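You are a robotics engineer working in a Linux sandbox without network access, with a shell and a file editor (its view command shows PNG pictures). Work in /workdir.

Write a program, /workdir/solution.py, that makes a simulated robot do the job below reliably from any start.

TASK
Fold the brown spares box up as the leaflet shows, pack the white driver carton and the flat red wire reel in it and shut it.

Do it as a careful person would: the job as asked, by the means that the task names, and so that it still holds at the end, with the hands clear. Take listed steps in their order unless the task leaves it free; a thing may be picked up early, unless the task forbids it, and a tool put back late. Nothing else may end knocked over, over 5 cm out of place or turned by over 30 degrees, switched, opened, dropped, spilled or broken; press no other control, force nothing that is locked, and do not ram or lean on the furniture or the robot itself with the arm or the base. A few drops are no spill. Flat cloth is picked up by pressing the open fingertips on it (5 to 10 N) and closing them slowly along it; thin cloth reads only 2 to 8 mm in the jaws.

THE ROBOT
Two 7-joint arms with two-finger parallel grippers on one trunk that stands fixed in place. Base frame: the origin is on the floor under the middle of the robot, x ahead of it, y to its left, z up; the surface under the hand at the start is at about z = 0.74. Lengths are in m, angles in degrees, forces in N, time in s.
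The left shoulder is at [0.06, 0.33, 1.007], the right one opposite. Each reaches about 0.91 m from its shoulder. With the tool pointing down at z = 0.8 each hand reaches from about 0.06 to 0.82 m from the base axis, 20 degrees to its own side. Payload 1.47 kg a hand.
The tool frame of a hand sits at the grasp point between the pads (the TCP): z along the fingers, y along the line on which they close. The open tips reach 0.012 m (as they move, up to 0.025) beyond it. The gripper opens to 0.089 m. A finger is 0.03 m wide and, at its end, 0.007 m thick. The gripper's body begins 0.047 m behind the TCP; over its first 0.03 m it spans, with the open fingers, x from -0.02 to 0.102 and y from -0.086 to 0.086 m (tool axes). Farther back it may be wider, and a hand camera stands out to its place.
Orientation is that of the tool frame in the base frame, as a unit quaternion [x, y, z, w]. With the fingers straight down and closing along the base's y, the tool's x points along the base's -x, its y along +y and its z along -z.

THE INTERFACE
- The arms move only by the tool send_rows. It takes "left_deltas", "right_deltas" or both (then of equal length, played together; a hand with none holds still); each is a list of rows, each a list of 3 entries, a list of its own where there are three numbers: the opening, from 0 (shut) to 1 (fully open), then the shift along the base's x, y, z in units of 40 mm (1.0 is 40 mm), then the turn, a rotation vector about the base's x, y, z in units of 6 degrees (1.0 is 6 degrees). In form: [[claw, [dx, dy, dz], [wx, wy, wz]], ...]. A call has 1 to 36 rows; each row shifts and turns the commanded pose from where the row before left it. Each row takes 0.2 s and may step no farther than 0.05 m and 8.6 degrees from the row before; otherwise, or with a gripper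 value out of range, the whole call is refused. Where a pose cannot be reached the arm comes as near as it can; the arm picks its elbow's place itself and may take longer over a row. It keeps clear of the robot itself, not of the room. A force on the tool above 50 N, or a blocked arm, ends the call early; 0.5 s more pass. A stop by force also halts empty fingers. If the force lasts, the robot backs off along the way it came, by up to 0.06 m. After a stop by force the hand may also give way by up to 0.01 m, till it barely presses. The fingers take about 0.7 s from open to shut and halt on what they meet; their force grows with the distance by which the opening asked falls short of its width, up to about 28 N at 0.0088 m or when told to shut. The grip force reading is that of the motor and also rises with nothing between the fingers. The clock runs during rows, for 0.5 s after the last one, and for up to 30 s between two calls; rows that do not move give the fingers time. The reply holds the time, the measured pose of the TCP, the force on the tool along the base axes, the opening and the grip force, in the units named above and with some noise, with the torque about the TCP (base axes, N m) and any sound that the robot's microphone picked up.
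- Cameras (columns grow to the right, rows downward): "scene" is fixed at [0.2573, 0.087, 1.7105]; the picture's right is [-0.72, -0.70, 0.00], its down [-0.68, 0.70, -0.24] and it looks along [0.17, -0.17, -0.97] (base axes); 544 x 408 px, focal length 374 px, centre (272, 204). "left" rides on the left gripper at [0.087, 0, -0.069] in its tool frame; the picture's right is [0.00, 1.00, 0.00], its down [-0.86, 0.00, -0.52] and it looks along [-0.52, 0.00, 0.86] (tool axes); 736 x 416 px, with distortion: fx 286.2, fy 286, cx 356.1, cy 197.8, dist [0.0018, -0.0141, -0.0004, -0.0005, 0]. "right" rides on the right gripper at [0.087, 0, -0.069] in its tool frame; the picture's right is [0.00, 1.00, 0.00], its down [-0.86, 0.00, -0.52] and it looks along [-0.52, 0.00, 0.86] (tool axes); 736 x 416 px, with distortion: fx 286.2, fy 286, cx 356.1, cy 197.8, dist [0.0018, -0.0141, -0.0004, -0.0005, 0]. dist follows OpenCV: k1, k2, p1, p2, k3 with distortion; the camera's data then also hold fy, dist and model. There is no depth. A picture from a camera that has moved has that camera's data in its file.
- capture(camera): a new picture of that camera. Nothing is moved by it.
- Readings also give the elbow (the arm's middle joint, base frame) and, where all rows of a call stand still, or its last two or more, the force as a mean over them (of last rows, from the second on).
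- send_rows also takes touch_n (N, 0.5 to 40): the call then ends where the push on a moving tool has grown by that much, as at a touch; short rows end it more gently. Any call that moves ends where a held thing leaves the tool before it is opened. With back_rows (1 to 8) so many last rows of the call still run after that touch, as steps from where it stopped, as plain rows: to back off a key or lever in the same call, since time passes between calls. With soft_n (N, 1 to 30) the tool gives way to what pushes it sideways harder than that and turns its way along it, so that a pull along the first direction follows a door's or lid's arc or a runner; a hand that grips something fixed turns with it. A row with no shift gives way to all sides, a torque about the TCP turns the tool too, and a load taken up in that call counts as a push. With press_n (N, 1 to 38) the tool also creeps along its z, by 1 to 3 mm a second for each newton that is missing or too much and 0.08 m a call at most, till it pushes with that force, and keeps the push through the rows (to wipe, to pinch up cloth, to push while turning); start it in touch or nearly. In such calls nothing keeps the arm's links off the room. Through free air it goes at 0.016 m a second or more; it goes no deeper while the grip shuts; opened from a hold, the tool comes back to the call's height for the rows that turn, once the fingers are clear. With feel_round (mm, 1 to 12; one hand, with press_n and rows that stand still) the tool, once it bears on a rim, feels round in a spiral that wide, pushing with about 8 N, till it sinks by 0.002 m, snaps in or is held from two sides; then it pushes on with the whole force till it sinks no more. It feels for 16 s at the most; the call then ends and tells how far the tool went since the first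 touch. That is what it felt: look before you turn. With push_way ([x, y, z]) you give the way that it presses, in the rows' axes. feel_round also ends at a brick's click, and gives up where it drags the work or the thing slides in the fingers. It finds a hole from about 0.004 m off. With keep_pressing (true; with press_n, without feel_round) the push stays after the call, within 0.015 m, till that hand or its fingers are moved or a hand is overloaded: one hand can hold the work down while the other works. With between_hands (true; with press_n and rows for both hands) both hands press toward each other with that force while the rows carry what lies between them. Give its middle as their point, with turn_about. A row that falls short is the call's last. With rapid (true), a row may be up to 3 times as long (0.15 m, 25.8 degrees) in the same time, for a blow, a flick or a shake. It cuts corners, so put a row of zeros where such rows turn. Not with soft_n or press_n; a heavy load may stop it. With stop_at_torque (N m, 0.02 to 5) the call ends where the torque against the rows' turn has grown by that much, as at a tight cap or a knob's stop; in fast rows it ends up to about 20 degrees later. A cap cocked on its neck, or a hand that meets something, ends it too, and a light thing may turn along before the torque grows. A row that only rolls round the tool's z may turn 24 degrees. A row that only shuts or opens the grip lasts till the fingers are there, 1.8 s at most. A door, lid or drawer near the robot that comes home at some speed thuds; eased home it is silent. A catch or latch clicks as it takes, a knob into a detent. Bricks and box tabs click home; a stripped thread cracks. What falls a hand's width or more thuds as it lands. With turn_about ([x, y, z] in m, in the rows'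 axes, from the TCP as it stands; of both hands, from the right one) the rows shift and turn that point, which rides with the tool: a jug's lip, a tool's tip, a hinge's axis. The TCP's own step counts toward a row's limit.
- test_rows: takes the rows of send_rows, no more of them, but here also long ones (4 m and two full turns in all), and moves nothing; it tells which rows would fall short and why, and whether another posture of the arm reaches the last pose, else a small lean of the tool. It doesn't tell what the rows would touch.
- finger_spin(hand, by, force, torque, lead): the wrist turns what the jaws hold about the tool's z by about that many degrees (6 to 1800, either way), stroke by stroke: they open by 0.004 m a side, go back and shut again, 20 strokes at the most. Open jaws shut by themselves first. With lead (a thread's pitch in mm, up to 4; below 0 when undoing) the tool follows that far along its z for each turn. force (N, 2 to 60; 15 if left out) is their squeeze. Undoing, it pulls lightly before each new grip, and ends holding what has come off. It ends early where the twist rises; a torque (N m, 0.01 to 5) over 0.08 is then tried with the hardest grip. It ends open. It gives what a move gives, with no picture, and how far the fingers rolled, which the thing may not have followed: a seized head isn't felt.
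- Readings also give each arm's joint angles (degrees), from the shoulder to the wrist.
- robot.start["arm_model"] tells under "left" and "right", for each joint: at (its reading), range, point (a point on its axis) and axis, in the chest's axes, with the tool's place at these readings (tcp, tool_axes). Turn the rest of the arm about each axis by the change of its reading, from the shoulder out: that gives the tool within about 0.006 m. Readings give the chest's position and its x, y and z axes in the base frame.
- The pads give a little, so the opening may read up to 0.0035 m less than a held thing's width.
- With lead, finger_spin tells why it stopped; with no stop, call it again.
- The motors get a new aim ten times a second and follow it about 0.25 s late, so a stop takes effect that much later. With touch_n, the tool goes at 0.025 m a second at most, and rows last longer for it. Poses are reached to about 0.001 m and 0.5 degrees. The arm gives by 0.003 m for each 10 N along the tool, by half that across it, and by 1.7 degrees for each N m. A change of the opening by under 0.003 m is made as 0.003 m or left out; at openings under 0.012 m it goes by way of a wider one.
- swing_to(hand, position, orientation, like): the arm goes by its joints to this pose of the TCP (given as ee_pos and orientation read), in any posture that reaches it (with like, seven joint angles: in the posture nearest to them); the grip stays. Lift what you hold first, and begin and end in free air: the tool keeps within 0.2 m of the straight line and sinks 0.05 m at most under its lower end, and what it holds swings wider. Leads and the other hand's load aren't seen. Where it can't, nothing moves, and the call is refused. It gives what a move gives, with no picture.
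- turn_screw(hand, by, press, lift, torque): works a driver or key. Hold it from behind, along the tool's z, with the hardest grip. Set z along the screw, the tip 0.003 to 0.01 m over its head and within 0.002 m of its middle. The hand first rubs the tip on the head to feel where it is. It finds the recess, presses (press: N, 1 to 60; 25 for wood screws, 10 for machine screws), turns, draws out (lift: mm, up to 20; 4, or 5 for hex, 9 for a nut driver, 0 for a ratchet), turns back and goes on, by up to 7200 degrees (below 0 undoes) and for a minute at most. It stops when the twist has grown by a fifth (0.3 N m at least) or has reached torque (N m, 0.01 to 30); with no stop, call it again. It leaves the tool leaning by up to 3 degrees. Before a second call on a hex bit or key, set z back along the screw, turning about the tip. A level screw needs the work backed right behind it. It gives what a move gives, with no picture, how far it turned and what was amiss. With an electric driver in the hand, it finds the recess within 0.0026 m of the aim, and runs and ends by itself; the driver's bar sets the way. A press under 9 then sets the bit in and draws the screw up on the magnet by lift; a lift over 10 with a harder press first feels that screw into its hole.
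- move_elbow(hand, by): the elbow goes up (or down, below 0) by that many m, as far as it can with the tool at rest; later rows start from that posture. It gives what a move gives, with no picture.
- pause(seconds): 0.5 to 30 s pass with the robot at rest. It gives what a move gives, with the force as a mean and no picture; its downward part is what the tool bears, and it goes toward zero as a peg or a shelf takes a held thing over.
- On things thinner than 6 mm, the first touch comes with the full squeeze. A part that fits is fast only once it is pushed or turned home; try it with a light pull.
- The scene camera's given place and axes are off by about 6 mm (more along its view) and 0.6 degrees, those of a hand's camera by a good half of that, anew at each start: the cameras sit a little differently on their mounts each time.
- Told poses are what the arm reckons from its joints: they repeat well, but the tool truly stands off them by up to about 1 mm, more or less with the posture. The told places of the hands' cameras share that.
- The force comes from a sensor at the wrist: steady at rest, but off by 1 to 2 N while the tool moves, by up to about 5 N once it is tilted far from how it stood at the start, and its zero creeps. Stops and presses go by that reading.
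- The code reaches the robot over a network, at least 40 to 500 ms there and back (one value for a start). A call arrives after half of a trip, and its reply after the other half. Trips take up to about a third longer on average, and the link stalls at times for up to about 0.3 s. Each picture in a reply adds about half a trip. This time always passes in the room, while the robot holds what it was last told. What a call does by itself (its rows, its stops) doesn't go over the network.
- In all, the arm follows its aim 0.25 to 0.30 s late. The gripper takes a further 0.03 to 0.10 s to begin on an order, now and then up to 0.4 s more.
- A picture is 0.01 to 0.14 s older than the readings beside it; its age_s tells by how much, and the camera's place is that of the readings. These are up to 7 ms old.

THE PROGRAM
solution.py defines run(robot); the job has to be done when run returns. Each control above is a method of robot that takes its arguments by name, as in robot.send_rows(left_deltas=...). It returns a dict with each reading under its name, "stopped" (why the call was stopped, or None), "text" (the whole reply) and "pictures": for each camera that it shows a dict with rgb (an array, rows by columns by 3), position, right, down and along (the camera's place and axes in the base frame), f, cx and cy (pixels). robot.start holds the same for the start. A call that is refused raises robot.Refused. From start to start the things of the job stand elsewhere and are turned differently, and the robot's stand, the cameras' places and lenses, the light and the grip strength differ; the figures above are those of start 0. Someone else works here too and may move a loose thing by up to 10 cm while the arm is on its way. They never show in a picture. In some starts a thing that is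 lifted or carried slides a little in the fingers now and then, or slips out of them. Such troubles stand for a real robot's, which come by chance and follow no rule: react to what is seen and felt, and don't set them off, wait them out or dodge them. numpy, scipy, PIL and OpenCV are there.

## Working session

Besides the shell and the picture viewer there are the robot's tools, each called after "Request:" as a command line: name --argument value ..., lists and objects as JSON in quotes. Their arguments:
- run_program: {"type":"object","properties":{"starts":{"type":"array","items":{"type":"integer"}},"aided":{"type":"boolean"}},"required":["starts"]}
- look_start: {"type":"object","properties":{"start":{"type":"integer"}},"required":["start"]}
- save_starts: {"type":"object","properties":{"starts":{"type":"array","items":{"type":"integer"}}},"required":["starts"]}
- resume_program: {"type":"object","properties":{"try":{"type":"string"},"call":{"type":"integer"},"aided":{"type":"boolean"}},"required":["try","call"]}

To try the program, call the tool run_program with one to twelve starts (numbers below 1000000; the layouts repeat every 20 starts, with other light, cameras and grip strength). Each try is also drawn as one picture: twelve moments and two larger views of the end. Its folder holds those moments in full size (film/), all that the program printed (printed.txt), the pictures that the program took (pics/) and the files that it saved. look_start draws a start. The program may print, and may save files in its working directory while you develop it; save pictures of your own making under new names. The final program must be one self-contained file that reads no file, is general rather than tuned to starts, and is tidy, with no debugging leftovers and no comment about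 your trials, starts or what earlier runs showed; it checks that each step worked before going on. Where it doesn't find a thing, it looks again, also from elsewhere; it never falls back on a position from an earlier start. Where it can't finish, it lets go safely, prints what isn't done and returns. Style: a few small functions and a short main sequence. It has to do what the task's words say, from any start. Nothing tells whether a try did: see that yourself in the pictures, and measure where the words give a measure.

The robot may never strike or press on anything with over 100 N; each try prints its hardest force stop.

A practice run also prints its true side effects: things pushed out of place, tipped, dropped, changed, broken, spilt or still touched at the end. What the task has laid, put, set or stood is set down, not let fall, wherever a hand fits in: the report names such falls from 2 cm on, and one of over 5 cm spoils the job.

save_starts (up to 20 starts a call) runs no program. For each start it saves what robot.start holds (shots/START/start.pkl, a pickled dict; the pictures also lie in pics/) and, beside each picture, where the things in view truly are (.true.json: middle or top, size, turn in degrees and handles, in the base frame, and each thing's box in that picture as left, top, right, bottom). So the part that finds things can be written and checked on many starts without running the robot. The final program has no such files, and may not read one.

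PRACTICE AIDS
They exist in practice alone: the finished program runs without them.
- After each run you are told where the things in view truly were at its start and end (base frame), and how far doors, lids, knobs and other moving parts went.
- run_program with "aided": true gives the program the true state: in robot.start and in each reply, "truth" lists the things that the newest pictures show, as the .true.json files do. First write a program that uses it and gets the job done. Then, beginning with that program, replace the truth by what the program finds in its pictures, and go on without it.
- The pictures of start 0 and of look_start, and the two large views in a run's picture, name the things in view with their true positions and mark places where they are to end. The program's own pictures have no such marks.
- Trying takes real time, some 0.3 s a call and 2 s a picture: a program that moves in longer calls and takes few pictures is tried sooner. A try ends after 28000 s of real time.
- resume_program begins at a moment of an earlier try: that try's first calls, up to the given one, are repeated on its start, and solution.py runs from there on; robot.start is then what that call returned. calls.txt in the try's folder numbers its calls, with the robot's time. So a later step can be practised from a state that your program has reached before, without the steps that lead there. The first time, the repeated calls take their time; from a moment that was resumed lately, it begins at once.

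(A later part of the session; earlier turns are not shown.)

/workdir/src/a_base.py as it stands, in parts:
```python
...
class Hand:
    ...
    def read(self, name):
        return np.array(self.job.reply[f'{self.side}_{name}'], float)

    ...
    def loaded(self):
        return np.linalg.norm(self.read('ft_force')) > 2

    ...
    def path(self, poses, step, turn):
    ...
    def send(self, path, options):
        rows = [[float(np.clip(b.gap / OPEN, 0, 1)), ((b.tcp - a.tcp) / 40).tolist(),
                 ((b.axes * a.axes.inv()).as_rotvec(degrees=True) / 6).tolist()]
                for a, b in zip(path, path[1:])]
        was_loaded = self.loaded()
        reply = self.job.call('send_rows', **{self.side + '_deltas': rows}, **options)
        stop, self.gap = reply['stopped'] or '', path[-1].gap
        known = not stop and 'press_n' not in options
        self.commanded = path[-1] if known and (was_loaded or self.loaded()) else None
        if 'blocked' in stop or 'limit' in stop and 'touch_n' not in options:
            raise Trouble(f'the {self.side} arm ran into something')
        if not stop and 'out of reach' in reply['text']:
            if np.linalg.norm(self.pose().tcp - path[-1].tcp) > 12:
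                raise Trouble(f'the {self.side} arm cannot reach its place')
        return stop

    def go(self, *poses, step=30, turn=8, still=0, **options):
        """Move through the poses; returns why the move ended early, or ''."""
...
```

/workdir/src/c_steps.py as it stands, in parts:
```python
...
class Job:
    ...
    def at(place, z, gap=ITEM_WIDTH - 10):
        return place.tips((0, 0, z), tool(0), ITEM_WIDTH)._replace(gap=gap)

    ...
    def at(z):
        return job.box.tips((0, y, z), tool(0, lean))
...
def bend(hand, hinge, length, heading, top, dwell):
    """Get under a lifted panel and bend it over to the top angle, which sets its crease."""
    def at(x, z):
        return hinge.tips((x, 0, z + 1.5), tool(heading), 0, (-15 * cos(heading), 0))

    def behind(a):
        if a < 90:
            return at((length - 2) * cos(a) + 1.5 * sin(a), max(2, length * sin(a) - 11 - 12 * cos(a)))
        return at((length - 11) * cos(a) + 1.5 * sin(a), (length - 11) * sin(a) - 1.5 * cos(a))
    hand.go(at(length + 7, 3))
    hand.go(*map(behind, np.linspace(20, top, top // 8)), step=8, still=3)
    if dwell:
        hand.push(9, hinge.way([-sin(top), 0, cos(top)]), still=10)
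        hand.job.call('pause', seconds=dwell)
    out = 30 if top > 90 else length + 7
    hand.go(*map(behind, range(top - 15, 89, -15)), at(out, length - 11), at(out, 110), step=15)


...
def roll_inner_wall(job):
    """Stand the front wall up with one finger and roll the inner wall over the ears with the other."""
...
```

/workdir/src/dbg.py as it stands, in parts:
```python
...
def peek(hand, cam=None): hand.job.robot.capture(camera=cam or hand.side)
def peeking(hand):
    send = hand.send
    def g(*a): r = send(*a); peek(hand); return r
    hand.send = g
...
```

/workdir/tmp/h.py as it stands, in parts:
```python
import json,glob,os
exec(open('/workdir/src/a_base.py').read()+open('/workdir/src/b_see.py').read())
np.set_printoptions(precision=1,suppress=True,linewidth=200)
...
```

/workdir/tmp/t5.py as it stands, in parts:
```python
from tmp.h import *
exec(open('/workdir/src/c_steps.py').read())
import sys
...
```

Request:
run_program --starts '[0,7,16,19]' --aided true

```text
start 0: the program ran to its end; ended at 348 s after 169 calls; force stops 1, the hardest at 50 N; side effects: none; picture: runs/057_start0/film.png
truly, at the start (base frame, m): brown spares box middle [0.463, -0.128, 0.741], turned 169.0 degrees; white driver carton middle [0.403, 0.142, 0.748], turned -105.0 degrees; brown spares box inside top [0.462, -0.13, 0.743], turned 169.0 degrees; flat red wire reel middle [0.507, 0.115, 0.748], turned -106.0 degrees; blue workshop t-shirt middle [0.628, 0.308, 0.784], its own corners (two of the hem, then the upper outer ends) [[0.722, 0.316, 0.744], [0.618, 0.289, 0.742], [0.708, 0.437, 0.752], [0.697, 0.248, 0.741]], the middle of its top edge [0.517, 0.34, 0.744], 12% lying open; brown spares box inner wall middle [0.495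, 0.034, 0.741], turned to -0.0 degrees (shut 90.0, open 0.0); brown spares box wall top middle [0.489, 0.005, 0.741], turned to -0.0 degrees (shut 90.0, open 0.0); brown spares box back wall middle [0.443, -0.23, 0.741], turned to -0.0 degrees (shut 90.0, open 0.0); brown spares box right back ear middle [0.326, -0.206, 0.741], turned to 0.0 degrees (shut 90.0, open 0.0); brown spares box lid middle [0.423, -0.327, 0.741], turned to 0.0 degrees (shut 90.0, open 0.0); brown spares box front wall middle [0.483, -0.026, 0.741], turned to -0.0 degrees (shut 90.0, open 0.0); brown spares box right lid wing middle [0.317, -0.31, 0.741], turned to 0.0 degrees (shut 90.0, open 0.0); brown spares box right front ear middle [0.366, -0.004, 0.741], turned to -0.0 degrees (shut 90.0, open 0.0); brown spares box right side middle [0.346, -0.105, 0.741], turned to -0.0 degrees (shut 90.0, open 0.0); brown spares box left back ear middle [0.56, -0.252, 0.741], turned to 0.0 degrees (shut 90.0, open 0.0); brown spares box left lid wing middle [0.529, -0.352, 0.741], turned to 0.0 degrees (shut 90.0, open 0.0)
truly, at the end (base frame, m): brown spares box middle [0.439, 0.014, 0.742], turned 179.0 degrees; white driver carton middle [0.368, 0.32, 0.748], turned 180.0 degrees; brown spares box inside top [0.439, 0.012, 0.743], turned 179.0 degrees; flat red wire reel middle [0.369, 0.435, 0.748], turned -92.0 degrees; brown spares box left side middle [0.555, 0.012, 0.755], turned to 28.0 degrees (shut 90.0, open 0.0); brown spares box right front ear middle [0.345, 0.118, 0.769], turned to -0.9 degrees (shut 90.0, open 0.0); brown spares box front wall middle [0.441, 0.118, 0.742], turned to 0.3 degrees (shut 90.0, open 0.0); brown spares box right side middle [0.344, 0.016, 0.769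], turned to 81.7 degrees (shut 90.0, open 0.0); brown spares box wall top middle [0.442, 0.149, 0.742], turned to -0.0 degrees (shut 90.0, open 0.0); brown spares box left front ear middle [0.557, 0.115, 0.755], turned to 0.3 degrees (shut 90.0, open 0.0); brown spares box inner wall middle [0.442, 0.18, 0.742], turned to -0.0 degrees (shut 90.0, open 0.0); brown spares box left back ear middle [0.553, -0.09, 0.754], turned to 0.0 degrees (shut 90.0, open 0.0); brown spares box right back ear middle [0.342, -0.087, 0.769], turned to -0.9 degrees (shut 90.0, open 0.0); brown spares box back wall middle [0.438, -0.09, 0.742], turned to -0.0 degrees (shut 90.0, open 0.0); box leaflet middle [0.733, -0.211, 0.873], turned -94.0 degrees; brown spares box left lid wing middle [0.544, -0.194, 0.742], turned to 0.1 degrees (shut 90.0, open 0.0)
truly, parts that move: brown spares box inner wall turns from 90 (shut) to 0 (open) degrees: -0 at the start, -0 to -0 on the way, -0 at the end; brown spares box wall top turns from 90 (shut) to 0 (open) degrees: -0 at the start, -0 to -0 on the way, -0 at the end; brown spares box back wall turns from 90 (shut) to 0 (open) degrees: -0 at the start, -0.3 to -0 on the way, -0 at the end; brown spares box right back ear turns from 90 (shut) to 0 (open) degrees: 0 at the start, -5.4 to 0 on the way, -0.9 at the end; brown spares box lid turns from 90 (shut) to 0 (open) degrees: 0 at the start, 0 to 0.2 on the way, 0 at the end; brown spares box front wall turns from 90 (shut) to 0 (open) degrees: -0 at the start, -0 to 0.3 on the way, 0.3 at the end; brown spares box right lid wing turns from 90 (shut) to 0 (open) degrees: 0 at the start, 0 to 0 on the way, 0 at the end; brown spares box right front ear turns from 90 (shut) to 0 (open) degrees: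 -0 at the start, -5.4 to -0 on the way, -0.9 at the end

start 7: the program ran to its end; ended at 1185 s after 535 calls; force stops 0; side effects: none; picture: runs/057_start7/film.png
truly, at the start (base frame, m): brown spares box middle [0.408, -0.169, 0.741], turned 164.0 degrees; white driver carton middle [0.329, 0.162, 0.748], turned 166.0 degrees; brown spares box inside top [0.408, -0.171, 0.743], turned 164.0 degrees; flat red wire reel middle [0.417, 0.16, 0.748], turned -88.0 degrees; brown spares box left side middle [0.523, -0.202, 0.741], turned to -0.0 degrees (shut 90.0, open 0.0); brown spares box back wall middle [0.38, -0.27, 0.741], turned to -0.0 degrees (shut 90.0, open 0.0); brown spares box front wall middle [0.437, -0.069, 0.741], turned to -0.0 degrees (shut 90.0, open 0.0); box leaflet middle [0.675, -0.111, 0.873], turned -87.0 degrees; brown spares box left back ear middle [0.494, -0.301, 0.741], turned to 0.0 degrees (shut 90.0, open 0.0); brown spares box right side middle [0.294, -0.137, 0.741], turned to -0.0 degrees (shut 90.0, open 0.0); brown spares box wall top middle [0.445, -0.039, 0.741], turned to -0.0 degrees (shut 90.0, open 0.0); brown spares box left front ear middle [0.551, -0.104, 0.741], turned to -0.0 degrees (shut 90.0, open 0.0); brown spares box inner wall middle [0.454, -0.01, 0.741], turned to -0.0 degrees (shut 90.0, open 0.0); blue workshop t-shirt middle [0.578, 0.358, 0.784], its own corners (two of the hem, then the upper outer ends) [[0.672, 0.366, 0.744], [0.568, 0.339, 0.742], [0.658, 0.487, 0.752], [0.647, 0.298, 0.741]], the middle of its top edge [0.467, 0.39, 0.744], 12% lying open; brown spares box right back ear middle [0.266, -0.235, 0.741], turned to 0.0 degrees (shut 90.0, open 0.0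); brown spares box right front ear middle [0.322, -0.038, 0.741], turned to -0.0 degrees (shut 90.0, open 0.0)
truly, at the end (base frame, m): brown spares box middle [0.376, 0.091, 0.741], turned -179.0 degrees; brown spares box lid middle [0.376, 0.084, 0.797], turned to 92.2 degrees (shut 90.0, open 0.0); brown spares box wall top middle [0.376, 0.164, 0.797], turned to 89.1 degrees (shut 90.0, open 0.0); brown spares box right lid wing middle [0.289, 0.086, 0.776], turned to 88.0 degrees (shut 90.0, open 0.0); brown spares box lid flap middle [0.376, 0.156, 0.774], turned to 87.6 degrees (shut 90.0, open 0.0); brown spares box right side middle [0.285, 0.09, 0.769], turned to 89.3 degrees (shut 90.0, open 0.0); brown spares box inner wall middle [0.376, 0.161, 0.77], turned to 90.1 degrees (shut 90.0, open 0.0); brown spares box back wall middle [0.377, 0.013, 0.769], turned to 87.7 degrees (shut 90.0, open 0.0); brown spares box front wall middle [0.375, 0.168, 0.769], turned to 89.5 degrees (shut 90.0, open 0.0); brown spares box left lid wing middle [0.464, 0.088, 0.776], turned to 88.0 degrees (shut 90.0, open 0.0); brown spares box left back ear middle [0.44, 0.018, 0.769], turned to 89.5 degrees (shut 90.0, open 0.0); brown spares box left side middle [0.468, 0.092, 0.769], turned to 89.3 degrees (shut 90.0, open 0.0); box leaflet middle [0.682, -0.111, 0.873], turned -87.0 degrees; blue workshop t-shirt middle [0.578, 0.358, 0.784], its own corners (two of the hem, then the upper outer ends) [[0.672, 0.366, 0.744], [0.568, 0.339, 0.742], [0.658, 0.487, 0.752], [0.647, 0.298, 0.741]], the middle of its top edge [0.467, 0.39, 0.744], 12% lying open
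truly, parts that move: brown spares box left side turns from 90 (shut) to 0 (open) degrees: -0 at the start, -0 to 141.5 on the way, 89.3 at the end; brown spares box back wall turns from 90 (shut) to 0 (open) degrees: -0 at the start, -0.3 to 90.5 on the way, 87.7 at the end; brown spares box front wall turns from 90 (shut) to 0 (open) degrees: -0 at the start, -0 to 91.1 on the way, 89.5 at the end; brown spares box left back ear turns from 90 (shut) to 0 (open) degrees: 0 at the start, -14.2 to 161.4 on the way, 89.5 at the end; brown spares box right side turns from 90 (shut) to 0 (open) degrees: -0 at the start, -0 to 143 on the way, 89.3 at the end; brown spares box wall top turns from 90 (shut) to 0 (open) degrees: -0 at the start, -0 to 106.3 on the way, 89.1 at the end; brown spares box left front ear turns from 90 (shut) to 0 (open) degrees: -0 at the start, -14.2 to 162.2 on the way, 89.6 at the end; brown spares box inner wall turns from 90 (shut) to 0 (open) degrees: -0 at the start, -8.4 to 107.3 on the way, 90.1 at the end

start 16: the program ran to its end; ended at 969 s after 462 calls; force stops 0; side effects: none; picture: runs/057_start16/film.png
truly, at the start (base frame, m): brown spares box middle [0.401, -0.145, 0.741], turned -179.0 degrees; white driver carton middle [0.335, 0.154, 0.748], turned 113.0 degrees; brown spares box inside top [0.401, -0.147, 0.743], turned -179.0 degrees; flat red wire reel middle [0.421, 0.117, 0.748], turned -83.0 degrees; brown spares box back wall middle [0.403, -0.25, 0.741], turned to -0.0 degrees (shut 90.0, open 0.0); blue workshop t-shirt middle [0.578, 0.358, 0.784], its own corners (two of the hem, then the upper outer ends) [[0.672, 0.366, 0.744], [0.568, 0.339, 0.742], [0.658, 0.487, 0.752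], [0.647, 0.298, 0.741]], the middle of its top edge [0.467, 0.39, 0.744], 12% lying open; brown spares box left side middle [0.52, -0.143, 0.741], turned to -0.0 degrees (shut 90.0, open 0.0); brown spares box left back ear middle [0.522, -0.245, 0.741], turned to 0.0 degrees (shut 90.0, open 0.0); box leaflet middle [0.666, -0.143, 0.873], turned -86.0 degrees; brown spares box front wall middle [0.399, -0.041, 0.741], turned to -0.0 degrees (shut 90.0, open 0.0); brown spares box right side middle [0.282, -0.148, 0.741], turned to -0.0 degrees (shut 90.0, open 0.0); brown spares box right back ear middle [0.284, -0.25, 0.741], turned to 0.0 degrees (shut 90.0, open 0.0); brown spares box left front ear middle [0.518, -0.04, 0.741], turned to -0.0 degrees (shut 90.0, open 0.0); brown spares box lid middle [0.405, -0.349, 0.741], turned to 0.0 degrees (shut 90.0, open 0.0); brown spares box wall top middle [0.398, -0.01, 0.741], turned to -0.0 degrees (shut 90.0, open 0.0); brown spares box left lid wing middle [0.513, -0.35, 0.741], turned to 0.0 degrees (shut 90.0, open 0.0)
truly, at the end (base frame, m): brown spares box middle [0.375, 0.046, 0.741], turned -179.0 degrees; brown spares box lid middle [0.375, 0.039, 0.793], turned to 94.6 degrees (shut 90.0, open 0.0); brown spares box wall top middle [0.374, 0.119, 0.797], turned to 89.3 degrees (shut 90.0, open 0.0); brown spares box right side middle [0.283, 0.045, 0.769], turned to 89.7 degrees (shut 90.0, open 0.0); brown spares box inner wall middle [0.374, 0.115, 0.769], turned to 89.9 degrees (shut 90.0, open 0.0); brown spares box lid flap middle [0.374, 0.111, 0.767], turned to 85.2 degrees (shut 90.0, open 0.0); brown spares box back wall middle [0.376, -0.032, 0.769], turned to 87.8 degrees (shut 90.0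, open 0.0); brown spares box front wall middle [0.374, 0.123, 0.769], turned to 89.5 degrees (shut 90.0, open 0.0); brown spares box left lid wing middle [0.463, 0.042, 0.772], turned to 88.1 degrees (shut 90.0, open 0.0); brown spares box left side middle [0.467, 0.047, 0.769], turned to 89.7 degrees (shut 90.0, open 0.0); box leaflet middle [0.666, -0.143, 0.873], turned -86.0 degrees; blue workshop t-shirt middle [0.578, 0.358, 0.784], its own corners (two of the hem, then the upper outer ends) [[0.672, 0.366, 0.744], [0.568, 0.339, 0.742], [0.658, 0.487, 0.752], [0.647, 0.298, 0.741]], the middle of its top edge [0.467, 0.39, 0.744], 12% lying open
truly, parts that move: brown spares box back wall turns from 90 (shut) to 0 (open) degrees: -0 at the start, -0.1 to 90.5 on the way, 87.8 at the end; brown spares box left side turns from 90 (shut) to 0 (open) degrees: -0 at the start, -0 to 141.9 on the way, 89.7 at the end; brown spares box left back ear turns from 90 (shut) to 0 (open) degrees: 0 at the start, -14.9 to 162.8 on the way, 89.6 at the end; brown spares box front wall turns from 90 (shut) to 0 (open) degrees: -0 at the start, -0 to 91.1 on the way, 89.5 at the end; brown spares box right side turns from 90 (shut) to 0 (open) degrees: -0 at the start, -0 to 137.6 on the way, 89.7 at the end; brown spares box right back ear turns from 90 (shut) to 0 (open) degrees: 0 at the start, -5.9 to 161.1 on the way, 89.6 at the end; brown spares box left front ear turns from 90 (shut) to 0 (open) degrees: -0 at the start, -15 to 163 on the way, 89.6 at the end; brown spares box lid turns from 90 (shut) to 0 (open) degrees: 0 at the start, -0.4 to 94.6 on the way, 94.6 at the end

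start 19: the program ran to its end; ended at 994 s after 516 calls; force stops 0; side effects: none; picture: runs/057_start19/film.png
truly, at the start (base frame, m): brown spares box middle [0.534, -0.297, 0.741], turned -155.0 degrees; white driver carton middle [0.414, 0.083, 0.748], turned 142.0 degrees; brown spares box inside top [0.535, -0.299, 0.743], turned -155.0 degrees; flat red wire reel middle [0.543, 0.041, 0.748], turned -101.0 degrees; brown spares box right side middle [0.426, -0.348, 0.741], turned to -0.0 degrees (shut 90.0, open 0.0); brown spares box right back ear middle [0.469, -0.441, 0.741], turned to 0.0 degrees (shut 90.0, open 0.0); brown spares box back wall middle [0.578, -0.392, 0.741], turned to -0.0 degrees (shut 90.0, open 0.0); brown spares box right front ear middle [0.383, -0.255, 0.741], turned to -0.0 degrees (shut 90.0, open 0.0); brown spares box right lid wing middle [0.523, -0.53, 0.741], turned to 0.0 degrees (shut 90.0, open 0.0); brown spares box front wall middle [0.49, -0.203, 0.741], turned to -0.0 degrees (shut 90.0, open 0.0); brown spares box lid middle [0.62, -0.482, 0.741], turned to 0.0 degrees (shut 90.0, open 0.0); brown spares box wall top middle [0.477, -0.175, 0.741], turned to -0.0 degrees (shut 90.0, open 0.0); brown spares box inner wall middle [0.464, -0.147, 0.741], turned to -0.0 degrees (shut 90.0, open 0.0); brown spares box left side middle [0.642, -0.247, 0.741], turned to -0.0 degrees (shut 90.0, open 0.0); brown spares box left back ear middle [0.685, -0.34, 0.741], turned to 0.0 degrees (shut 90.0, open 0.0); brown spares box left front ear middle [0.598, -0.154, 0.741], turned to -0.0 degrees (shut 90.0, open 0.0)
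truly, at the end (base frame, m): brown spares box middle [0.474, 0.082, 0.741], turned 180.0 degrees; brown spares box inside top [0.474, 0.081, 0.743], turned 180.0 degrees; brown spares box lid middle [0.474, 0.075, 0.796], turned to 92.7 degrees (shut 90.0, open 0.0); brown spares box wall top middle [0.475, 0.156, 0.797], turned to 87.5 degrees (shut 90.0, open 0.0); brown spares box right lid wing middle [0.387, 0.079, 0.775], turned to 88.1 degrees (shut 90.0, open 0.0); brown spares box lid flap middle [0.475, 0.148, 0.772], turned to 87.1 degrees (shut 90.0, open 0.0); brown spares box right side middle [0.383, 0.083, 0.769], turned to 89.3 degrees (shut 90.0, open 0.0); brown spares box inner wall middle [0.475, 0.152, 0.77], turned to 91.7 degrees (shut 90.0, open 0.0); brown spares box back wall middle [0.474, 0.005, 0.769], turned to 87.7 degrees (shut 90.0, open 0.0); brown spares box front wall middle [0.475, 0.159, 0.769], turned to 89.5 degrees (shut 90.0, open 0.0); brown spares box left lid wing middle [0.562, 0.078, 0.775], turned to 88.1 degrees (shut 90.0, open 0.0); brown spares box left side middle [0.566, 0.082, 0.769], turned to 89.3 degrees (shut 90.0, open 0.0); blue workshop t-shirt middle [0.678, 0.257, 0.783], its own corners (two of the hem, then the upper outer ends) [[0.772, 0.266, 0.744], [0.668, 0.238, 0.742], [0.758, 0.387, 0.752], [0.747, 0.198, 0.741]], the middle of its top edge [0.568, 0.29, 0.744], 12% lying open
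truly, parts that move: brown spares box right side turns from 90 (shut) to 0 (open) degrees: -0 at the start, -0 to 138.7 on the way, 89.3 at the end; brown spares box right back ear turns from 90 (shut) to 0 (open) degrees: 0 at the start, -8.3 to 163.2 on the way, 89.6 at the end; brown spares box back wall turns from 90 (shut) to 0 (open) degrees: -0 at the start, -0.5 to 90.5 on the way, 87.7 at the end; brown spares box right front ear turns from 90 (shut) to 0 (open) degrees: -0 at the start, -8.4 to 162.9 on the way, 89.6 at the end; brown spares box right lid wing turns from 90 (shut) to 0 (open) degrees: 0 at the start, 0 to 164.3 on the way, 88.1 at the end; brown spares box front wall turns from 90 (shut) to 0 (open) degrees: -0 at the start, -0 to 91.5 on the way, 89.5 at the end; brown spares box lid turns from 90 (shut) to 0 (open) degrees: 0 at the start, -0.4 to 92.7 on the way, 92.7 at the end; brown spares box wall top turns from 90 (shut) to 0 (open) degrees: -0 at the start, -0 to 110.4 on the way, 87.5 at the end
```

```bash
cd /workdir; for r in $(ls runs | tail -4); do ./lg $r 'STEP|Stopped|folded|blocked|limit|short|E-4[3-9]|Error|False' 24; done
```

```text
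== runs/057_start0
#STEP 0 calibrate 0
5 rise<survey r [ 394.6 -240.3 309.1] F[-0.3 0. 0.1] g88.7 q[ 75 -39 -43 124 -26 87 -139] E-492
#STEP 1 clear_place 39
#STEP 2 fold_sides 103
163 bend<fold_panel r [162.9 20.7 0.6] F[-0.8 0.2 0.7] g0.0 STOP the force on the tool passed its limit at 50
Stopped: the right arm ran into something. Not done: fold the sides up, fold the ears in, fold the front wall, fold the back wall, fold the wings, stand the box on its floor, pack the carton and the reel, shut the lid.
== runs/057_start16
#STEP 0 calibrate 0
5 rise<survey r [ 425.6 -181.7 264.7] F[-0.4 -0.2 -0.5] g88.7 q[ 81 -27 -49 124 -21 74 -139] E-438
6 rise<survey r [ 426.2 -181.3 300.1] F[ 0.4 -0.1 -0.1] g88.7 q[ 81 -27 -48 119 -20 80 -139] E-436
#STEP 1 clear_place 40
#STEP 2 fold_sides 104
#STEP 3 fold_ears 173
#STEP 4 fold_front_wall 221
#STEP 5 fold_back_wall 269
#STEP 6 fold_wings 315
337 fold_wings r [-150.6 -271.1 118.8] F[ 0.3 -0.7 -0.5] g0.0 q[ 34 -58 0 173 0 64 34] E-455
338 fold_panel<fold_wings r [-156.5 -209.5 120.6] F[ 0.5 -0.6 -0.5] g0.0 q[ 40 -46 7 168 5 58 42] E-440
#STEP 7 right_box 373
#STEP 8 pack 389
#STEP 9 shut_lid 427
The box is folded, packed and shut.
== runs/057_start19
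#STEP 0 calibrate 0
#STEP 1 clear_place 38
#STEP 2 fold_sides 102
#STEP 3 fold_ears 171
#STEP 4 fold_front_wall 219
#STEP 5 fold_back_wall 291
336 fold_back_wall r [ 0.1 -351.4 47.2] F[-0.7 -0.5 -0.1] g0.0 q[ 101 -30 -109 139 10 35 -17] E-480
337 fold_back_wall r [ -0. -350.6 145.3] F[-0.8 0.2 0. ] g0.0 q[ 77 -23 -82 135 14 50 -13] E-450
#STEP 6 fold_wings 337
359 fold_wings r [-149.3 -269.1 119.6] F[-0.3 -0.1 0.1] g0.0 q[ 59 -31 -30 156 -19 52 44] E-440
* pry False
#STEP 7 right_box 410
#STEP 8 pack 426
#STEP 9 shut_lid 480
The box is folded, packed and shut.
== runs/057_start7
#STEP 0 calibrate 0
4 rise<survey r [ 426.6 -179.6 310.9] F[-0.1 0.2 0.1] g88.8 q[ 83 -27 -48 116 -20 82 -139] E-437
#STEP 1 clear_place 38
#STEP 2 fold_sides 115
#STEP 3 fold_ears 195
#STEP 4 fold_front_wall 243
#STEP 5 fold_back_wall 341
#STEP 6 fold_wings 387
#STEP 7 right_box 445
#STEP 8 pack 461
#STEP 9 shut_lid 499
The box is folded, packed and shut.
```

```bash
cd /workdir && ./lp 057_start0 . 75 | sed -n '1,75p' | cut -c1-150 | grep -v 'fit_angle' | tail -62
```

```text
99 grip r [ 439.7 -180.2 309.9] F[-0.1 0. 0. ] g0.0
101 shot TRUE box(463,-128,-11.0) carton(368,320,0.0) e reel(369,435,88.0)
103 shot TRUE box(463,-128,-11.0) carton(368,320,0.0) e reel(369,435,88.0)
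* fit_box (463.3,-128.0,-11.0) 1445
#STEP 2 fold_sides 103
106 hold_down l [475.6 -67.8 69.7] F[-0.1 0.1 0.4] g0.0
107 feel l [475.4 -67.2 14.9] F[-0.1 0.3 0.1] g0.0
108 feel l [475.2 -67.5 4.7] F[0. 0.2 1.7] g0.0 STOP touch
109 hold_down l [475.9 -68. 3.2] F[-3.9 3.6 14.4] g0.0
110 push l [478.6 -70.3 2.7] F[-8.8 7.3 34.1] g0.0
111 fold_panel r [-167.5 18.5 119.5] F[-0.1 -0. -0.3] g0.0
112 pry r [-167.3 20.8 24.9] F[-0.1 -0.3 -0.2] g0.0
113 feel r [-167.8 19.6 7.2] F[ 0. -0.2 -0.2] g0.0
114 feel r [-167.2 19.4 0.2] F[-0.2 0.1 -0.5] g0.0 STOP touch
115 pry r [-167.5 19.9 0.2] F[-0.1 -0.1 -0.2] g0.0 STOP touch
116 pry r [-165.1 19.6 0.3] F[-0.6 -0. 1.1] g0.0
117 push r [-154. 18.4 0.5] F[-13. -0.9 4.5] g0.0
118 push r [-133.7 17.3 41.7] F[-10. -3.7 5.3] g0.0
119 pry r [-166.1 22.2 34.9] F[-0.1 -0. -0.3] g0.0
* pry True
120 bend r [-165.4 22.3 6.7] F[-0.1 0.1 -0.2] g0.0
121 bend r [-75.2 21. 33.7] F[-2. 1.3 2.6] g0.0
122 push r [-69.8 21.1 28.2] F[-4.1 0.7 4.9] g0.0
123 bend<fold_panel
124 bend r [-137.3 19.4 109.9] F[-0.3 0. -0.8] g0.0
126 fold_panel r [-110.8 19.6 169.9] F[-0.5 -0.3 -0.4] g0.0
129 shot TRUE ns=82 box(473,-133,-10.0)
* fit_box (472.9,-133.8,-10.4) 550 ns=80
* fit_box (473.0,-133.7,-10.4) 551 ns=80
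133 slide_blank r [-60. -0.4 169.7] F[0. 0. 0.1] g0.0
136 shot TRUE ns=82 box(467,-127,-10.0)
* fit_box (466.2,-127.5,-9.5) 656 ns=81
* fit_box (466.2,-127.5,-9.5) 659 ns=81
137 straddle r [-95. 0.5 62.2] F[-0.1 -0.1 -0.5] g50.0
138 feel r [-94.7 0.5 17.1] F[-0.1 -0.2 -0.2] g50.0
139 pinch r [-91.9 -0.3 15.1] F[-0.5 -0.1 -0.2] g2.7
140 slide_blank r [-142.6 121.9 15. ] F[-0.1 -0.1 -0.6] g2.7
141 grip r [-142.6 121.7 15.7] F[-0. -0.4 -0.6] g40.1
144 slide_blank r [ -0.3 -80.2 169.9] F[ 0.4 0.1 -0.5] g0.0
147 shot TRUE ns=82 box(438,16,0.0)
* fit_box (437.5,15.1,-0.1) 657 ns=81
* fit_box (437.4,14.5,-0.1) 654 ns=81
148 fold_sides r [ 80.1 -129.9 169.5] F[-0.4 -0. -0.4] g0.0
149 hold_down l [ 0.9 61.8 69.7] F[-0.2 0.1 0.4] g0.0
150 feel l [-1.4 61.2 15.8] F[-0. 0.1 0.3] g0.0
151 feel l [-0.2 61.3 4.7] F[-0.4 0.4 1. ] g0.0 STOP touch
152 hold_down l [ 0.6 60.9 3.2] F[-6.4 4. 18.4] g0.0
153 push l [ 1. 60.7 2.8] F[-10.6 7. 34.4] g0.0
154 fold_panel r [169. 20.4 120.3] F[-0.1 0.1 -0.5] g0.0
155 pry r [167.4 19.3 25.5] F[ 0.3 0. -0.5] g0.0
156 feel r [167. 20.7 6.6] F[-0.1 -0.1 -0.3] g0.0
157 feel r [167. 19.3 0.4] F[0.2 0.5 0.5] g0.0 STOP touch
158 pry r [162.9 19.4 0.8] F[ 2. 0.3 -0.3] g0.0 STOP touch
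159 pry r [162.9 19.4 1. ] F[ 4.3 0.9 -0.5] g0.0
160 push r [162.2 17.6 4.1] F[13. 0.5 -0.5] g0.0
161 push r [135.3 17.8 46.9] F[ 5.9 -1.3 4. ] g0.0
162 pry r [165.7 21.6 29.5] F[ 0.1 0.2 -0.5] g0.0
* pry True
163 bend r [162.9 20.7 0.6] F[-0.8 0.2 0.7] g0.0 STOP the force on the tool passed its limit at 50
Stopped: the right arm ran into something. Not done: fold the sides up, fold the ears in, fold the front wall, fold the back wall, fold the wings, sta
164 grip r [163.1 20.5 0.6] F[-0.3 0.3 0.2] g0.0
167 grip l [ 2.2 59.5 4.5] F[-1.1 1.3 4.3] g0.0
```

```bash
cd /workdir && ./lp 057_start7 . 900 | awk '/#STEP 2/,/#STEP 5/' | grep -E 'TRUE|fit_angle|STEP|pry [TF]|heard|seat|straight|roll' | sed 's/ box(.*//' | cut -c1-150
```

```text
#STEP 2 fold_sides 115
* pry True
141 shot TRUE ns=82
* fit_angle near side 79.5
152 shot TRUE nbe=-7 nfe=-7 ns=85
* fit_angle near side 84.0
159 shot TRUE nbe=-7 nfe=-7 ns=85
170 shot TRUE nbe=-7 nfe=-7 ns=85
* pry True
195 shot TRUE fs=84 nbe=-7 nfe=-7 ns=85
* fit_angle far side 82.5
#STEP 3 fold_ears 195
203 shot TRUE fs=76 nbe=-7 nfe=-7 ns=85
* fit_angle far back ear 79.5
212 shot TRUE fs=76 nfe=-7 ns=76
* fit_angle near back ear 85.5
229 shot TRUE fs=78 nfe=-7 ns=76
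* fit_angle far front ear 88.5
230 straighten_side l [114.2 44.9 34.3] F[ 0.5 -0.3 0.2] g0.0
232 straighten_side l [120.8 45.3 109.1] F[-0.5 -0.2 0.2] g0.0
240 shot TRUE fs=85 ns=79
* fit_angle near front ear 88.5
241 straighten_side l [-113.8 45.4 34. ] F[-0.5 -0.1 0.4] g0.0
243 straighten_side l [-119.2 44.7 110.4] F[-0.1 0.1 0.2] g0.0
#STEP 4 fold_front_wall 243
* pry True
260 shot TRUE iw=4.9 fs=85 ns=86 wt=54.7
* fit_angle wall top 54.0
268 roll_inner_wall l [ 0.4 174.1 57.4] F[-0.4 -0.2 0.2] g48.5
269 roll_inner_wall l [ -0.6 107.6 59.2] F[0.2 1.2 1.9] g48.5
270 roll_inner_wall l [ 0. 59.1 59.2] F[-0.7 6.6 4.4] g48.8
271 roll_inner_wall l [ 0.2 58. 55.2] F[-1.4 8. 6.9] g48.8
272 roll_inner_wall l [ 0.5 57.4 50.9] F[-1.5 10. 8.9] g50.5
273 roll_inner_wall l [ 0.7 57.8 45.9] F[-3.7 13.5 17.7] g51.2
274 roll_inner_wall l [ 1.1 59. 32.7] F[ 1.4 10. 7.5] g47.5
275 roll_inner_wall l [ 1.1 62.4 26.5] F[ 0.7 11. 9.6] g41.3
276 roll_inner_wall l [ 1. 64.2 20.5] F[-0.2 11.1 8.6] g38.0
277 roll_inner_wall l [ 0.6 69.6 19.2] F[ 1.1 10.4 9.3] g26.7
278 roll_inner_wall l [ 0.9 71. 18.6] F[-3.5 11.6 19.4] g23.8
279 roll_inner_wall l [ 0.9 71.9 18.1] F[-2.9 8.3 15.8] g22.4
280 roll_inner_wall l [ 1.1 72.1 17.5] F[0.1 4.5 9.5] g22.1
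281 roll_inner_wall l [ 1.3 72. 16.5] F[-0.7 2.9 10. ] g22.8
283 seat_tabs l [-0.8 71.8 21.5] F[-0.2 -2.6 -0.4] g24.4
284 seat_tabs l [-0.5 73.7 21.4] F[-1.4 4. 3.2] g20.1
286 seat_tabs l [-0.5 72.8 82. ] F[-0.2 -0. 0.2] g24.4
287 seat_tabs l [-0.3 72.1 73.1] F[ 0.1 -0.2 1. ] g0.0
289 seat_tabs l [ 0.2 71.4 57.6] F[-4.9 1.1 15.6] g0.0
292 roll_inner_wall l [ 0.4 173.3 57.9] F[-0.1 -0.1 0.5] g48.5
293 roll_inner_wall l [ -0.5 108.7 58.2] F[-0. 0.3 0.6] g48.5
294 roll_inner_wall l [ 0.1 59.8 57.9] F[-0. 4.8 1.1] g49.2
295 roll_inner_wall l [ 0.2 58.4 53.3] F[-0.2 5.5 2.8] g49.5
296 roll_inner_wall l [ 0.5 58.1 48.2] F[0.3 8.7 4.4] g48.8
297 roll_inner_wall l [ 1.4 58. 41.1] F[-0.1 10.5 9.9] g50.2
298 roll_inner_wall l [ 1.5 59.6 33.5] F[ 0.8 10.1 9.3] g47.5
299 roll_inner_wall l [ 1.5 62.5 26.3] F[0.5 9.3 9. ] g40.9
300 roll_inner_wall l [ 1.6 66.4 19.8] F[1.2 9.1 7.4] g33.3
301 roll_inner_wall l [ 1.5 69.9 16.9] F[0.8 9.1 7.5] g26.1
302 roll_inner_wall l [ 1.4 72.7 16.8] F[-1.5 11.8 17.3] g21.1
303 roll_inner_wall l [ 1.6 73.6 16.4] F[-2.5 9.9 16.7] g19.5
304 roll_inner_wall l [ 1.7 74. 16.1] F[0.9 7. 8. ] g18.8
305 roll_inner_wall l [ 1.6 74.1 14.5] F[-0.4 4.6 10.7] g18.8
307 seat_tabs l [ 0.3 73.2 20.8] F[ 1.1 -2. 0.4] g24.8
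308 seat_tabs l [ 0.2 76. 20.3] F[0.4 3.8 4. ] g15.5
310 seat_tabs l [ 0. 73.4 80.4] F[-0.1 -0.1 0. ] g24.4
311 seat_tabs l [-0.2 73.2 72. ] F[ 0. -0.1 0.2] g0.0
313 seat_tabs l [ 1.1 68.1 52.3] F[-0.6 -6. 7.3] g0.0
316 roll_inner_wall l [ 0.7 173.5 58.8] F[ 0.3 -0.3 0.6] g48.5
317 roll_inner_wall l [ -0.3 108.4 57.7] F[0.1 0. 0.3] g48.5
318 roll_inner_wall l [ 0.3 60.2 57.5] F[-1.8 5.9 3.2] g49.5
319 roll_inner_wall l [ 0.5 59.1 52.9] F[-0.8 5. 2.4] g49.5
320 roll_inner_wall l [ 1. 58.3 47.8] F[-0.9 7.1 4.5] g50.2
321 roll_inner_wall l [ 1.2 58.4 39. ] F[-1. 7.4 5. ] g50.5
322 roll_inner_wall l [ 1.7 59.7 31.5] F[-0.5 8.6 6.1] g47.5
323 roll_inner_wall l [ 1.7 64.8 24.2] F[-0.1 2.3 1.1] g38.0 STOP left
324 roll_inner_wall l [ 1.9 63.5 24. ] F[1.3 9.8 5.5] g39.6
325 roll_inner_wall l [ 1.7 71.4 19.6] F[-2.2 9.8 4.2] g24.8 STOP left
326 roll_inner_wall l [ 1.7 66.7 19.3] F[ 0.8 12.8 7.7] g33.3
327 roll_inner_wall l [ 1.4 73.5 17.5] F[-1.1 18.1 12. ] g19.1
328 roll_inner_wall l [ 1.7 75.2 16. ] F[-4.5 20.9 23. ] g16.5
329 roll_inner_wall l [ 2.2 75.9 15.8] F[-2.9 17.2 18. ] g14.5
330 roll_inner_wall l [ 2.3 75.4 15.1] F[-2.7 13.6 16. ] g14.9
331 roll_inner_wall l [ 2.2 76.1 13.8] F[-0.9 11.4 12.5] g13.9
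333 seat_tabs l [-0.2 71.1 20.7] F[0.4 1. 0.2] g24.4
334 seat_tabs l [-0.2 78.3 20.4] F[ 0.8 10.1 1.9] g9.6
336 seat_tabs l [-0.2 71.9 80.8] F[ 0. -0.2 0. ] g24.4
337 seat_tabs l [ 0.2 73.1 72.1] F[-0.3 -0. 0.5] g0.0
338 feel l [ 0. 73.1 58.9] F[0.3 0.7 1.4] g0.0 STOP touch <<heard: click, click
339 seat_tabs l [ 0. 71.9 55.5] F[-12.3 7.4 31.3] g0.0
#STEP 5 fold_back_wall 341
```

```bash
cd /workdir && python3 - <<'E'
p='src/a_base.py'; s=open(p).read()
s=s.replace('''        was_loaded = self.loaded()
''','''        releases = self.loaded() and path[-1].gap > path[0].gap
''').replace("(was_loaded or self.loaded())","(releases or self.loaded())")
open(p,'w').write(s)
p='src/c_steps.py'; s=open(p).read()
s=s.replace("    hand.go(at(length + 7, 3))\n","    hand.go(at(length + 7, 15))\n    hand.go(at(length + 7, 3), step=4)\n")
open(p,'w').write(s)
E
./lp 057_start7 '^(24[4-9]|25|26[0-8])|fit_box' 900 | awk '/^244/,/^268/' | cut -c1-130;  ./lp 057_start19 . 900 | awk '/#STEP 4/,/#STEP 5/' | grep -E 'TRUE|heard|seat|roll' | cut -c1-130| head -26; ./ex 057_start7 4 267 <<'E'
job.angles['wall top']=54
L.gap=80
peek(L)
peeking(L)
roll_inner_wall(job)
peek(R, 'right'); peek(L,'scene')
E
```

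```text
244 fold_panel l [ -1.3 210.7 120.2] F[0.1 0. 0.3] g0.0
245 pry l [ 0.1 211.6 25.7] F[-0.4 -0.3 0.1] g0.0
246 feel l [ 0. 212.3 5.7] F[0. 0. 0.2] g0.0
247 feel l [ -0.6 210.8 0.2] F[ 0. -0.2 0.1] g0.0 STOP touch
248 pry l [ 0. 208.6 0.4] F[0. 0. 0.3] g0.0 STOP touch
249 pry l [ 0.2 206.9 0. ] F[0.4 1.9 0.3] g0.0
250 push l [ 0. 206.6 0.1] F[-0.2 12.9 2.2] g0.0
251 push l [ 0.2 190.2 45.9] F[-1.5 7.6 3.3] g0.0
252 pry l [ 0.3 212.1 35.5] F[-0. 0.1 0.2] g0.0
253 bend l [ 1. 210.6 4.7] F[-0.2 -0.2 0.7] g0.0
254 bend l [ -0.5 121.8 41.7] F[1.1 2.8 0.9] g0.0
255 bend l [ 1.1 178.3 111.6] F[-0.2 -0. 0.3] g0.0
257 fold_panel l [ -0.1 101.2 169.1] F[0.1 0. 0.4] g0.0
260 shot TRUE iw=4.9 fs=85 ns=86 wt=54.7 box(375,8,0.0)
* fit_box (373.4,3.6,-0.4) 615 ns=86 fs=85
* fit_box (373.2,3.5,-0.4) 617 ns=86 fs=84
261 straddle l [ 1.1 149.5 76.4] F[-0.2 0.2 0.4] g70.0
262 feel l [ -0.4 149.1 30.1] F[0.1 0.2 0.6] g70.0
263 pinch l [ -0.1 137.1 23.7] F[1.2 6.6 1.3] g2.6
264 raise_front_wall l [ 0. 96.3 76.2] F[-2.9 6.6 9.8] g3.3
265 raise_front_wall l [ -0.3 119.7 81.7] F[ 0.1 -0.2 0. ] g79.9
268 roll_inner_wall l [ 0.4 174.1 57.4] F[-0.4 -0.2 0.2] g48.5
236 shot TRUE iw=2.1 fs=86 ns=83 wt=56.0 box(472,5,-1.0)
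244 roll_inner_wall l [ -0. 172.6 57.5] F[ 0. -0.1 -0.3] g48.0
245 roll_inner_wall l [ 1. 108.9 59.2] F[0.1 1.4 0.6] g48.0
246 roll_inner_wall l [ 1.2 59.9 58.8] F[-0.2 5. 2.1] g48.6
247 roll_inner_wall l [ 1.3 58.4 55.8] F[-2.4 5.9 6. ] g49.9
248 roll_inner_wall l [ 1.6 58. 51.8] F[-4.2 10. 11.9] g50.6
249 roll_inner_wall l [ 1.7 57.7 48.5] F[-7.8 12.1 22. ] g52.5
250 roll_inner_wall l [ 2.2 58.8 41.4] F[-6.3 12.7 23.1] g51.8
251 roll_inner_wall l [ 2.5 63. 25.4] F[1. 8.1 6.7] g41.3
252 roll_inner_wall l [ 2.6 67.9 20.5] F[0.7 9. 8. ] g32.0
253 roll_inner_wall l [ 2.5 70.9 18.2] F[0.2 9.1 7.7] g25.6
254 roll_inner_wall l [ 2.5 73.6 17.9] F[-4. 12.5 17.4] g20.8
255 roll_inner_wall l [ 2.9 74.8 17.7] F[-0.9 9.1 13.8] g18.2
256 roll_inner_wall l [ 2.8 75. 17.2] F[-0.8 7.5 10.9] g17.6
257 roll_inner_wall l [ 2.9 75.1 15.7] F[ 0.5 6.1 11.4] g17.9
259 seat_tabs l [ 0.2 72.6 20.5] F[ 1. -1.1 0.3] g24.3
260 seat_tabs l [ 0.4 75.7 19.9] F[-0.9 4.8 3.8] g16.3
262 seat_tabs l [-0. 72.7 80.6] F[0.4 0.2 0.1] g24.3
263 seat_tabs l [-0.5 73.6 71.9] F[0.2 0.2 0.1] g0.0
265 seat_tabs l [ 0.7 69.7 58.8] F[-2.4 -1.7 10. ] g0.0
268 roll_inner_wall l [ 0.5 173.6 58.2] F[-0.4 -0.3 -0.1] g48.0
269 roll_inner_wall l [ -0.5 108.4 57.5] F[-0.2 -0. -0.3] g48.0
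270 roll_inner_wall l [ 0.2 60.3 58.8] F[-0.9 5.1 2.5] g48.6
271 roll_inner_wall l [ 0.5 59. 54.3] F[-0.6 5.3 2. ] g49.3
272 roll_inner_wall l [ 0.6 58.4 48.7] F[-0.4 6.6 3.6] g49.3
273 roll_inner_wall l [ 1.7 58.4 40.9] F[0.3 6.9 6.1] g49.9
057_start7 call 267
```

Request:
resume_program --try "057_start7" --call 267 --aided true

```text
start 7: the program ran to its end; ended at 648 s after 37 calls; force stops 0; side effects: spares box is still touched; picture: runs/058_start7/film.png
truly, at the start (base frame, m): brown spares box middle [0.408, -0.169, 0.741], turned 164.0 degrees; white driver carton middle [0.329, 0.162, 0.748], turned 166.0 degrees; brown spares box inside top [0.408, -0.171, 0.743], turned 164.0 degrees; flat red wire reel middle [0.417, 0.16, 0.748], turned -88.0 degrees; brown spares box left side middle [0.523, -0.202, 0.741], turned to -0.0 degrees (shut 90.0, open 0.0); brown spares box back wall middle [0.38, -0.27, 0.741], turned to -0.0 degrees (shut 90.0, open 0.0); brown spares box front wall middle [0.437, -0.069, 0.741], turned to -0.0 degrees (shut 90.0, open 0.0); box leaflet middle [0.675, -0.111, 0.873], turned -87.0 degrees; brown spares box left back ear middle [0.494, -0.301, 0.741], turned to 0.0 degrees (shut 90.0, open 0.0); brown spares box right side middle [0.294, -0.137, 0.741], turned to -0.0 degrees (shut 90.0, open 0.0); brown spares box wall top middle [0.445, -0.039, 0.741], turned to -0.0 degrees (shut 90.0, open 0.0); brown spares box left front ear middle [0.551, -0.104, 0.741], turned to -0.0 degrees (shut 90.0, open 0.0); brown spares box inner wall middle [0.454, -0.01, 0.741], turned to -0.0 degrees (shut 90.0, open 0.0); blue workshop t-shirt middle [0.578, 0.358, 0.784], its own corners (two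 of the hem, then the upper outer ends) [[0.672, 0.366, 0.744], [0.568, 0.339, 0.742], [0.658, 0.487, 0.752], [0.647, 0.298, 0.741]], the middle of its top edge [0.467, 0.39, 0.744], 12% lying open; brown spares box right back ear middle [0.266, -0.235, 0.741], turned to 0.0 degrees (shut 90.0, open 0.0); brown spares box right front ear middle [0.322, -0.038, 0.741], turned to -0.0 degrees (shut 90.0, open 0.0)
truly, at the end (base frame, m): brown spares box middle [0.376, 0.01, 0.741], turned 180.0 degrees; white driver carton middle [0.321, 0.317, 0.748], turned -179.0 degrees; brown spares box inside top [0.376, 0.009, 0.743], turned 180.0 degrees; flat red wire reel middle [0.321, 0.432, 0.748], turned -24.0 degrees; brown spares box inner wall middle [0.376, 0.08, 0.771], turned to 99.9 degrees (shut 90.0, open 0.0); brown spares box front wall middle [0.376, 0.087, 0.769], turned to 89.6 degrees (shut 90.0, open 0.0); brown spares box wall top middle [0.376, 0.084, 0.797], turned to 79.2 degrees (shut 90.0, open 0.0); brown spares box left front ear middle [0.439, 0.083, 0.77], turned to 89.6 degrees (shut 90.0, open 0.0); brown spares box left back ear middle [0.438, -0.065, 0.77], turned to 86.1 degrees (shut 90.0, open 0.0); brown spares box back wall middle [0.375, -0.094, 0.742], turned to 0.2 degrees (shut 90.0, open 0.0); brown spares box right back ear middle [0.312, -0.065, 0.77], turned to 86.1 degrees (shut 90.0, open 0.0); brown spares box left side middle [0.468, 0.01, 0.769], turned to 88.7 degrees (shut 90.0, open 0.0); brown spares box right side middle [0.284, 0.011, 0.769], turned to 88.8 degrees (shut 90.0, open 0.0); brown spares box lid middle [0.374, -0.193, 0.742], turned to -0.2 degrees (shut 90.0, open 0.0); brown spares box right lid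 wing middle [0.266, -0.196, 0.742], turned to 0.0 degrees (shut 90.0, open 0.0); brown spares box lid flap middle [0.374, -0.287, 0.742], turned to 0.0 degrees (shut 90.0, open 0.0)
truly, parts that move: brown spares box left side turns from 90 (shut) to 0 (open) degrees: -0 at the start, -0 to 141.5 on the way, 88.7 at the end; brown spares box back wall turns from 90 (shut) to 0 (open) degrees: -0 at the start, -0.3 to 0.2 on the way, 0.2 at the end; brown spares box front wall turns from 90 (shut) to 0 (open) degrees: -0 at the start, -0 to 89.6 on the way, 89.6 at the end; brown spares box left back ear turns from 90 (shut) to 0 (open) degrees: 0 at the start, -14.2 to 161.4 on the way, 86.1 at the end; brown spares box right side turns from 90 (shut) to 0 (open) degrees: -0 at the start, -0 to 143 on the way, 88.8 at the end; brown spares box wall top turns from 90 (shut) to 0 (open) degrees: -0 at the start, -0 to 106.3 on the way, 79.2 at the end; brown spares box left front ear turns from 90 (shut) to 0 (open) degrees: -0 at the start, -14.2 to 162.2 on the way, 89.6 at the end; brown spares box inner wall turns from 90 (shut) to 0 (open) degrees: -0 at the start, -8.4 to 100.5 on the way, 99.9 at the end
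```

```bash
cd /workdir && ./lp l . 60 | cut -c1-190; ./mont l -11 -7 -3 -2
```

```text
== runs/058_start7
#STEP 0 exp 267 | fw=34 fs=85 ns=86 wt=51.1 box(375,9,0.0)
269 roll_inner_wall l [ -0.2 172.9 58.5] F[-0.1 0.1 0.3] g48.5 | fw=34 fs=85 ns=86 wt=51.1 box(375,9,0.0)
271 roll_inner_wall l [ -0.1 108.1 59. ] F[0.1 1.5 1.3] g48.5 | fw=56 iw=3.3 fs=85 ns=86 wt=79.3 box(375,9,0.0)
273 roll_inner_wall l [-0.8 58.1 57.3] F[0.9 2.1 0.1] g48.8 | fw=85 iw=4.2 ffe=98 fs=85 nfe=93 ns=86 wt=78.7 box(375,9,0.0)
275 roll_inner_wall l [-0.1 55.5 54.3] F[-0.6 0.5 3.1] g48.5 | fw=88 iw=9.3 ffe=102 fs=87 nfe=97 ns=87 wt=80.6 box(375,9,0.0)
277 roll_inner_wall l [ 0.1 54.1 48.4] F[-0.3 0.1 3.7] g48.5 | fw=89 iw=8.5 ffe=102 fs=91 nfe=98 ns=90 wt=92.2 box(375,9,0.0)
279 roll_inner_wall l [-0. 53. 43.5] F[-5.2 1.7 13.6] g49.5 | fw=89 iw=23.7 ffe=100 fs=92 nfe=92 ns=89 wt=86.8 box(375,9,0.0)
281 roll_inner_wall l [-0.2 55.3 30.2] F[-0.4 -0. 3.8] g47.2 | fw=89 iw=28.6 fs=90 ns=90 wt=97.1 box(375,9,0.0)
283 roll_inner_wall l [ 0. 57.6 24.8] F[ 1.3 -0.4 1.3] g39.6 STOP left | fw=89 iw=38.5 fs=90 ns=90 wt=97.2 box(375,9,0.0)
285 roll_inner_wall l [ 0. 57.8 24.5] F[-0.4 -1.2 3.4] g39.3 | fw=89 iw=39.0 fs=90 ns=90 wt=97.4 box(375,9,0.0)
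287 roll_inner_wall l [ 0.2 62.2 19.5] F[-0.8 -0.7 4.9] g30.0 | fw=89 iw=52.9 fs=90 ns=90 wt=97.5 box(375,9,0.0)
289 roll_inner_wall l [ 0.1 64.7 15.4] F[ 1. -2.2 0.4] g24.8 STOP left | fw=89 iw=62.3 fs=90 ns=90 wt=96.8 box(375,9,0.0)
291 roll_inner_wall l [ 0. 65.2 15.4] F[-0.3 -2.7 1.7] g24.8 | fw=89 iw=62.6 fs=90 ns=90 wt=96.9 box(375,9,0.0)
293 roll_inner_wall l [ 0.1 66.1 15.4] F[-4.7 -1.7 13.1] g22.4 | fw=89 iw=71.2 fs=89 ns=90 wt=91.2 box(375,9,0.0)
295 roll_inner_wall l [ 0.4 68.3 15.4] F[-2.8 -3.5 11. ] g18.5 | fw=89 iw=88.7 fs=89 ns=89 wt=79.4 box(375,10,0.0)
297 roll_inner_wall l [ 0.4 69.6 15. ] F[-3.4 -4.6 9.1] g15.8 | fw=89 iw=97.2 fs=89 ns=89 wt=74.2 box(375,10,0.0)
299 roll_inner_wall l [ 0.6 70.3 14.7] F[-1.7 -6.9 8. ] g15.5 | fw=89 iw=98.4 fs=89 ns=89 wt=73.5 box(376,10,0.0)
301 grip l [ 1.2 72.1 14.6] F[-0.1 -0. 0.4] g24.4 | fw=90 iw=100.3 fs=89 ns=89 wt=78.8 box(376,10,0.0) | fw=90 iw=100.2 fs=89 ns=89 wt=78.9 box(376,10,0.0) | fw=90 iw=100.0 fs=89 ns=89 wt=79
The box is folded, packed and shut.
```

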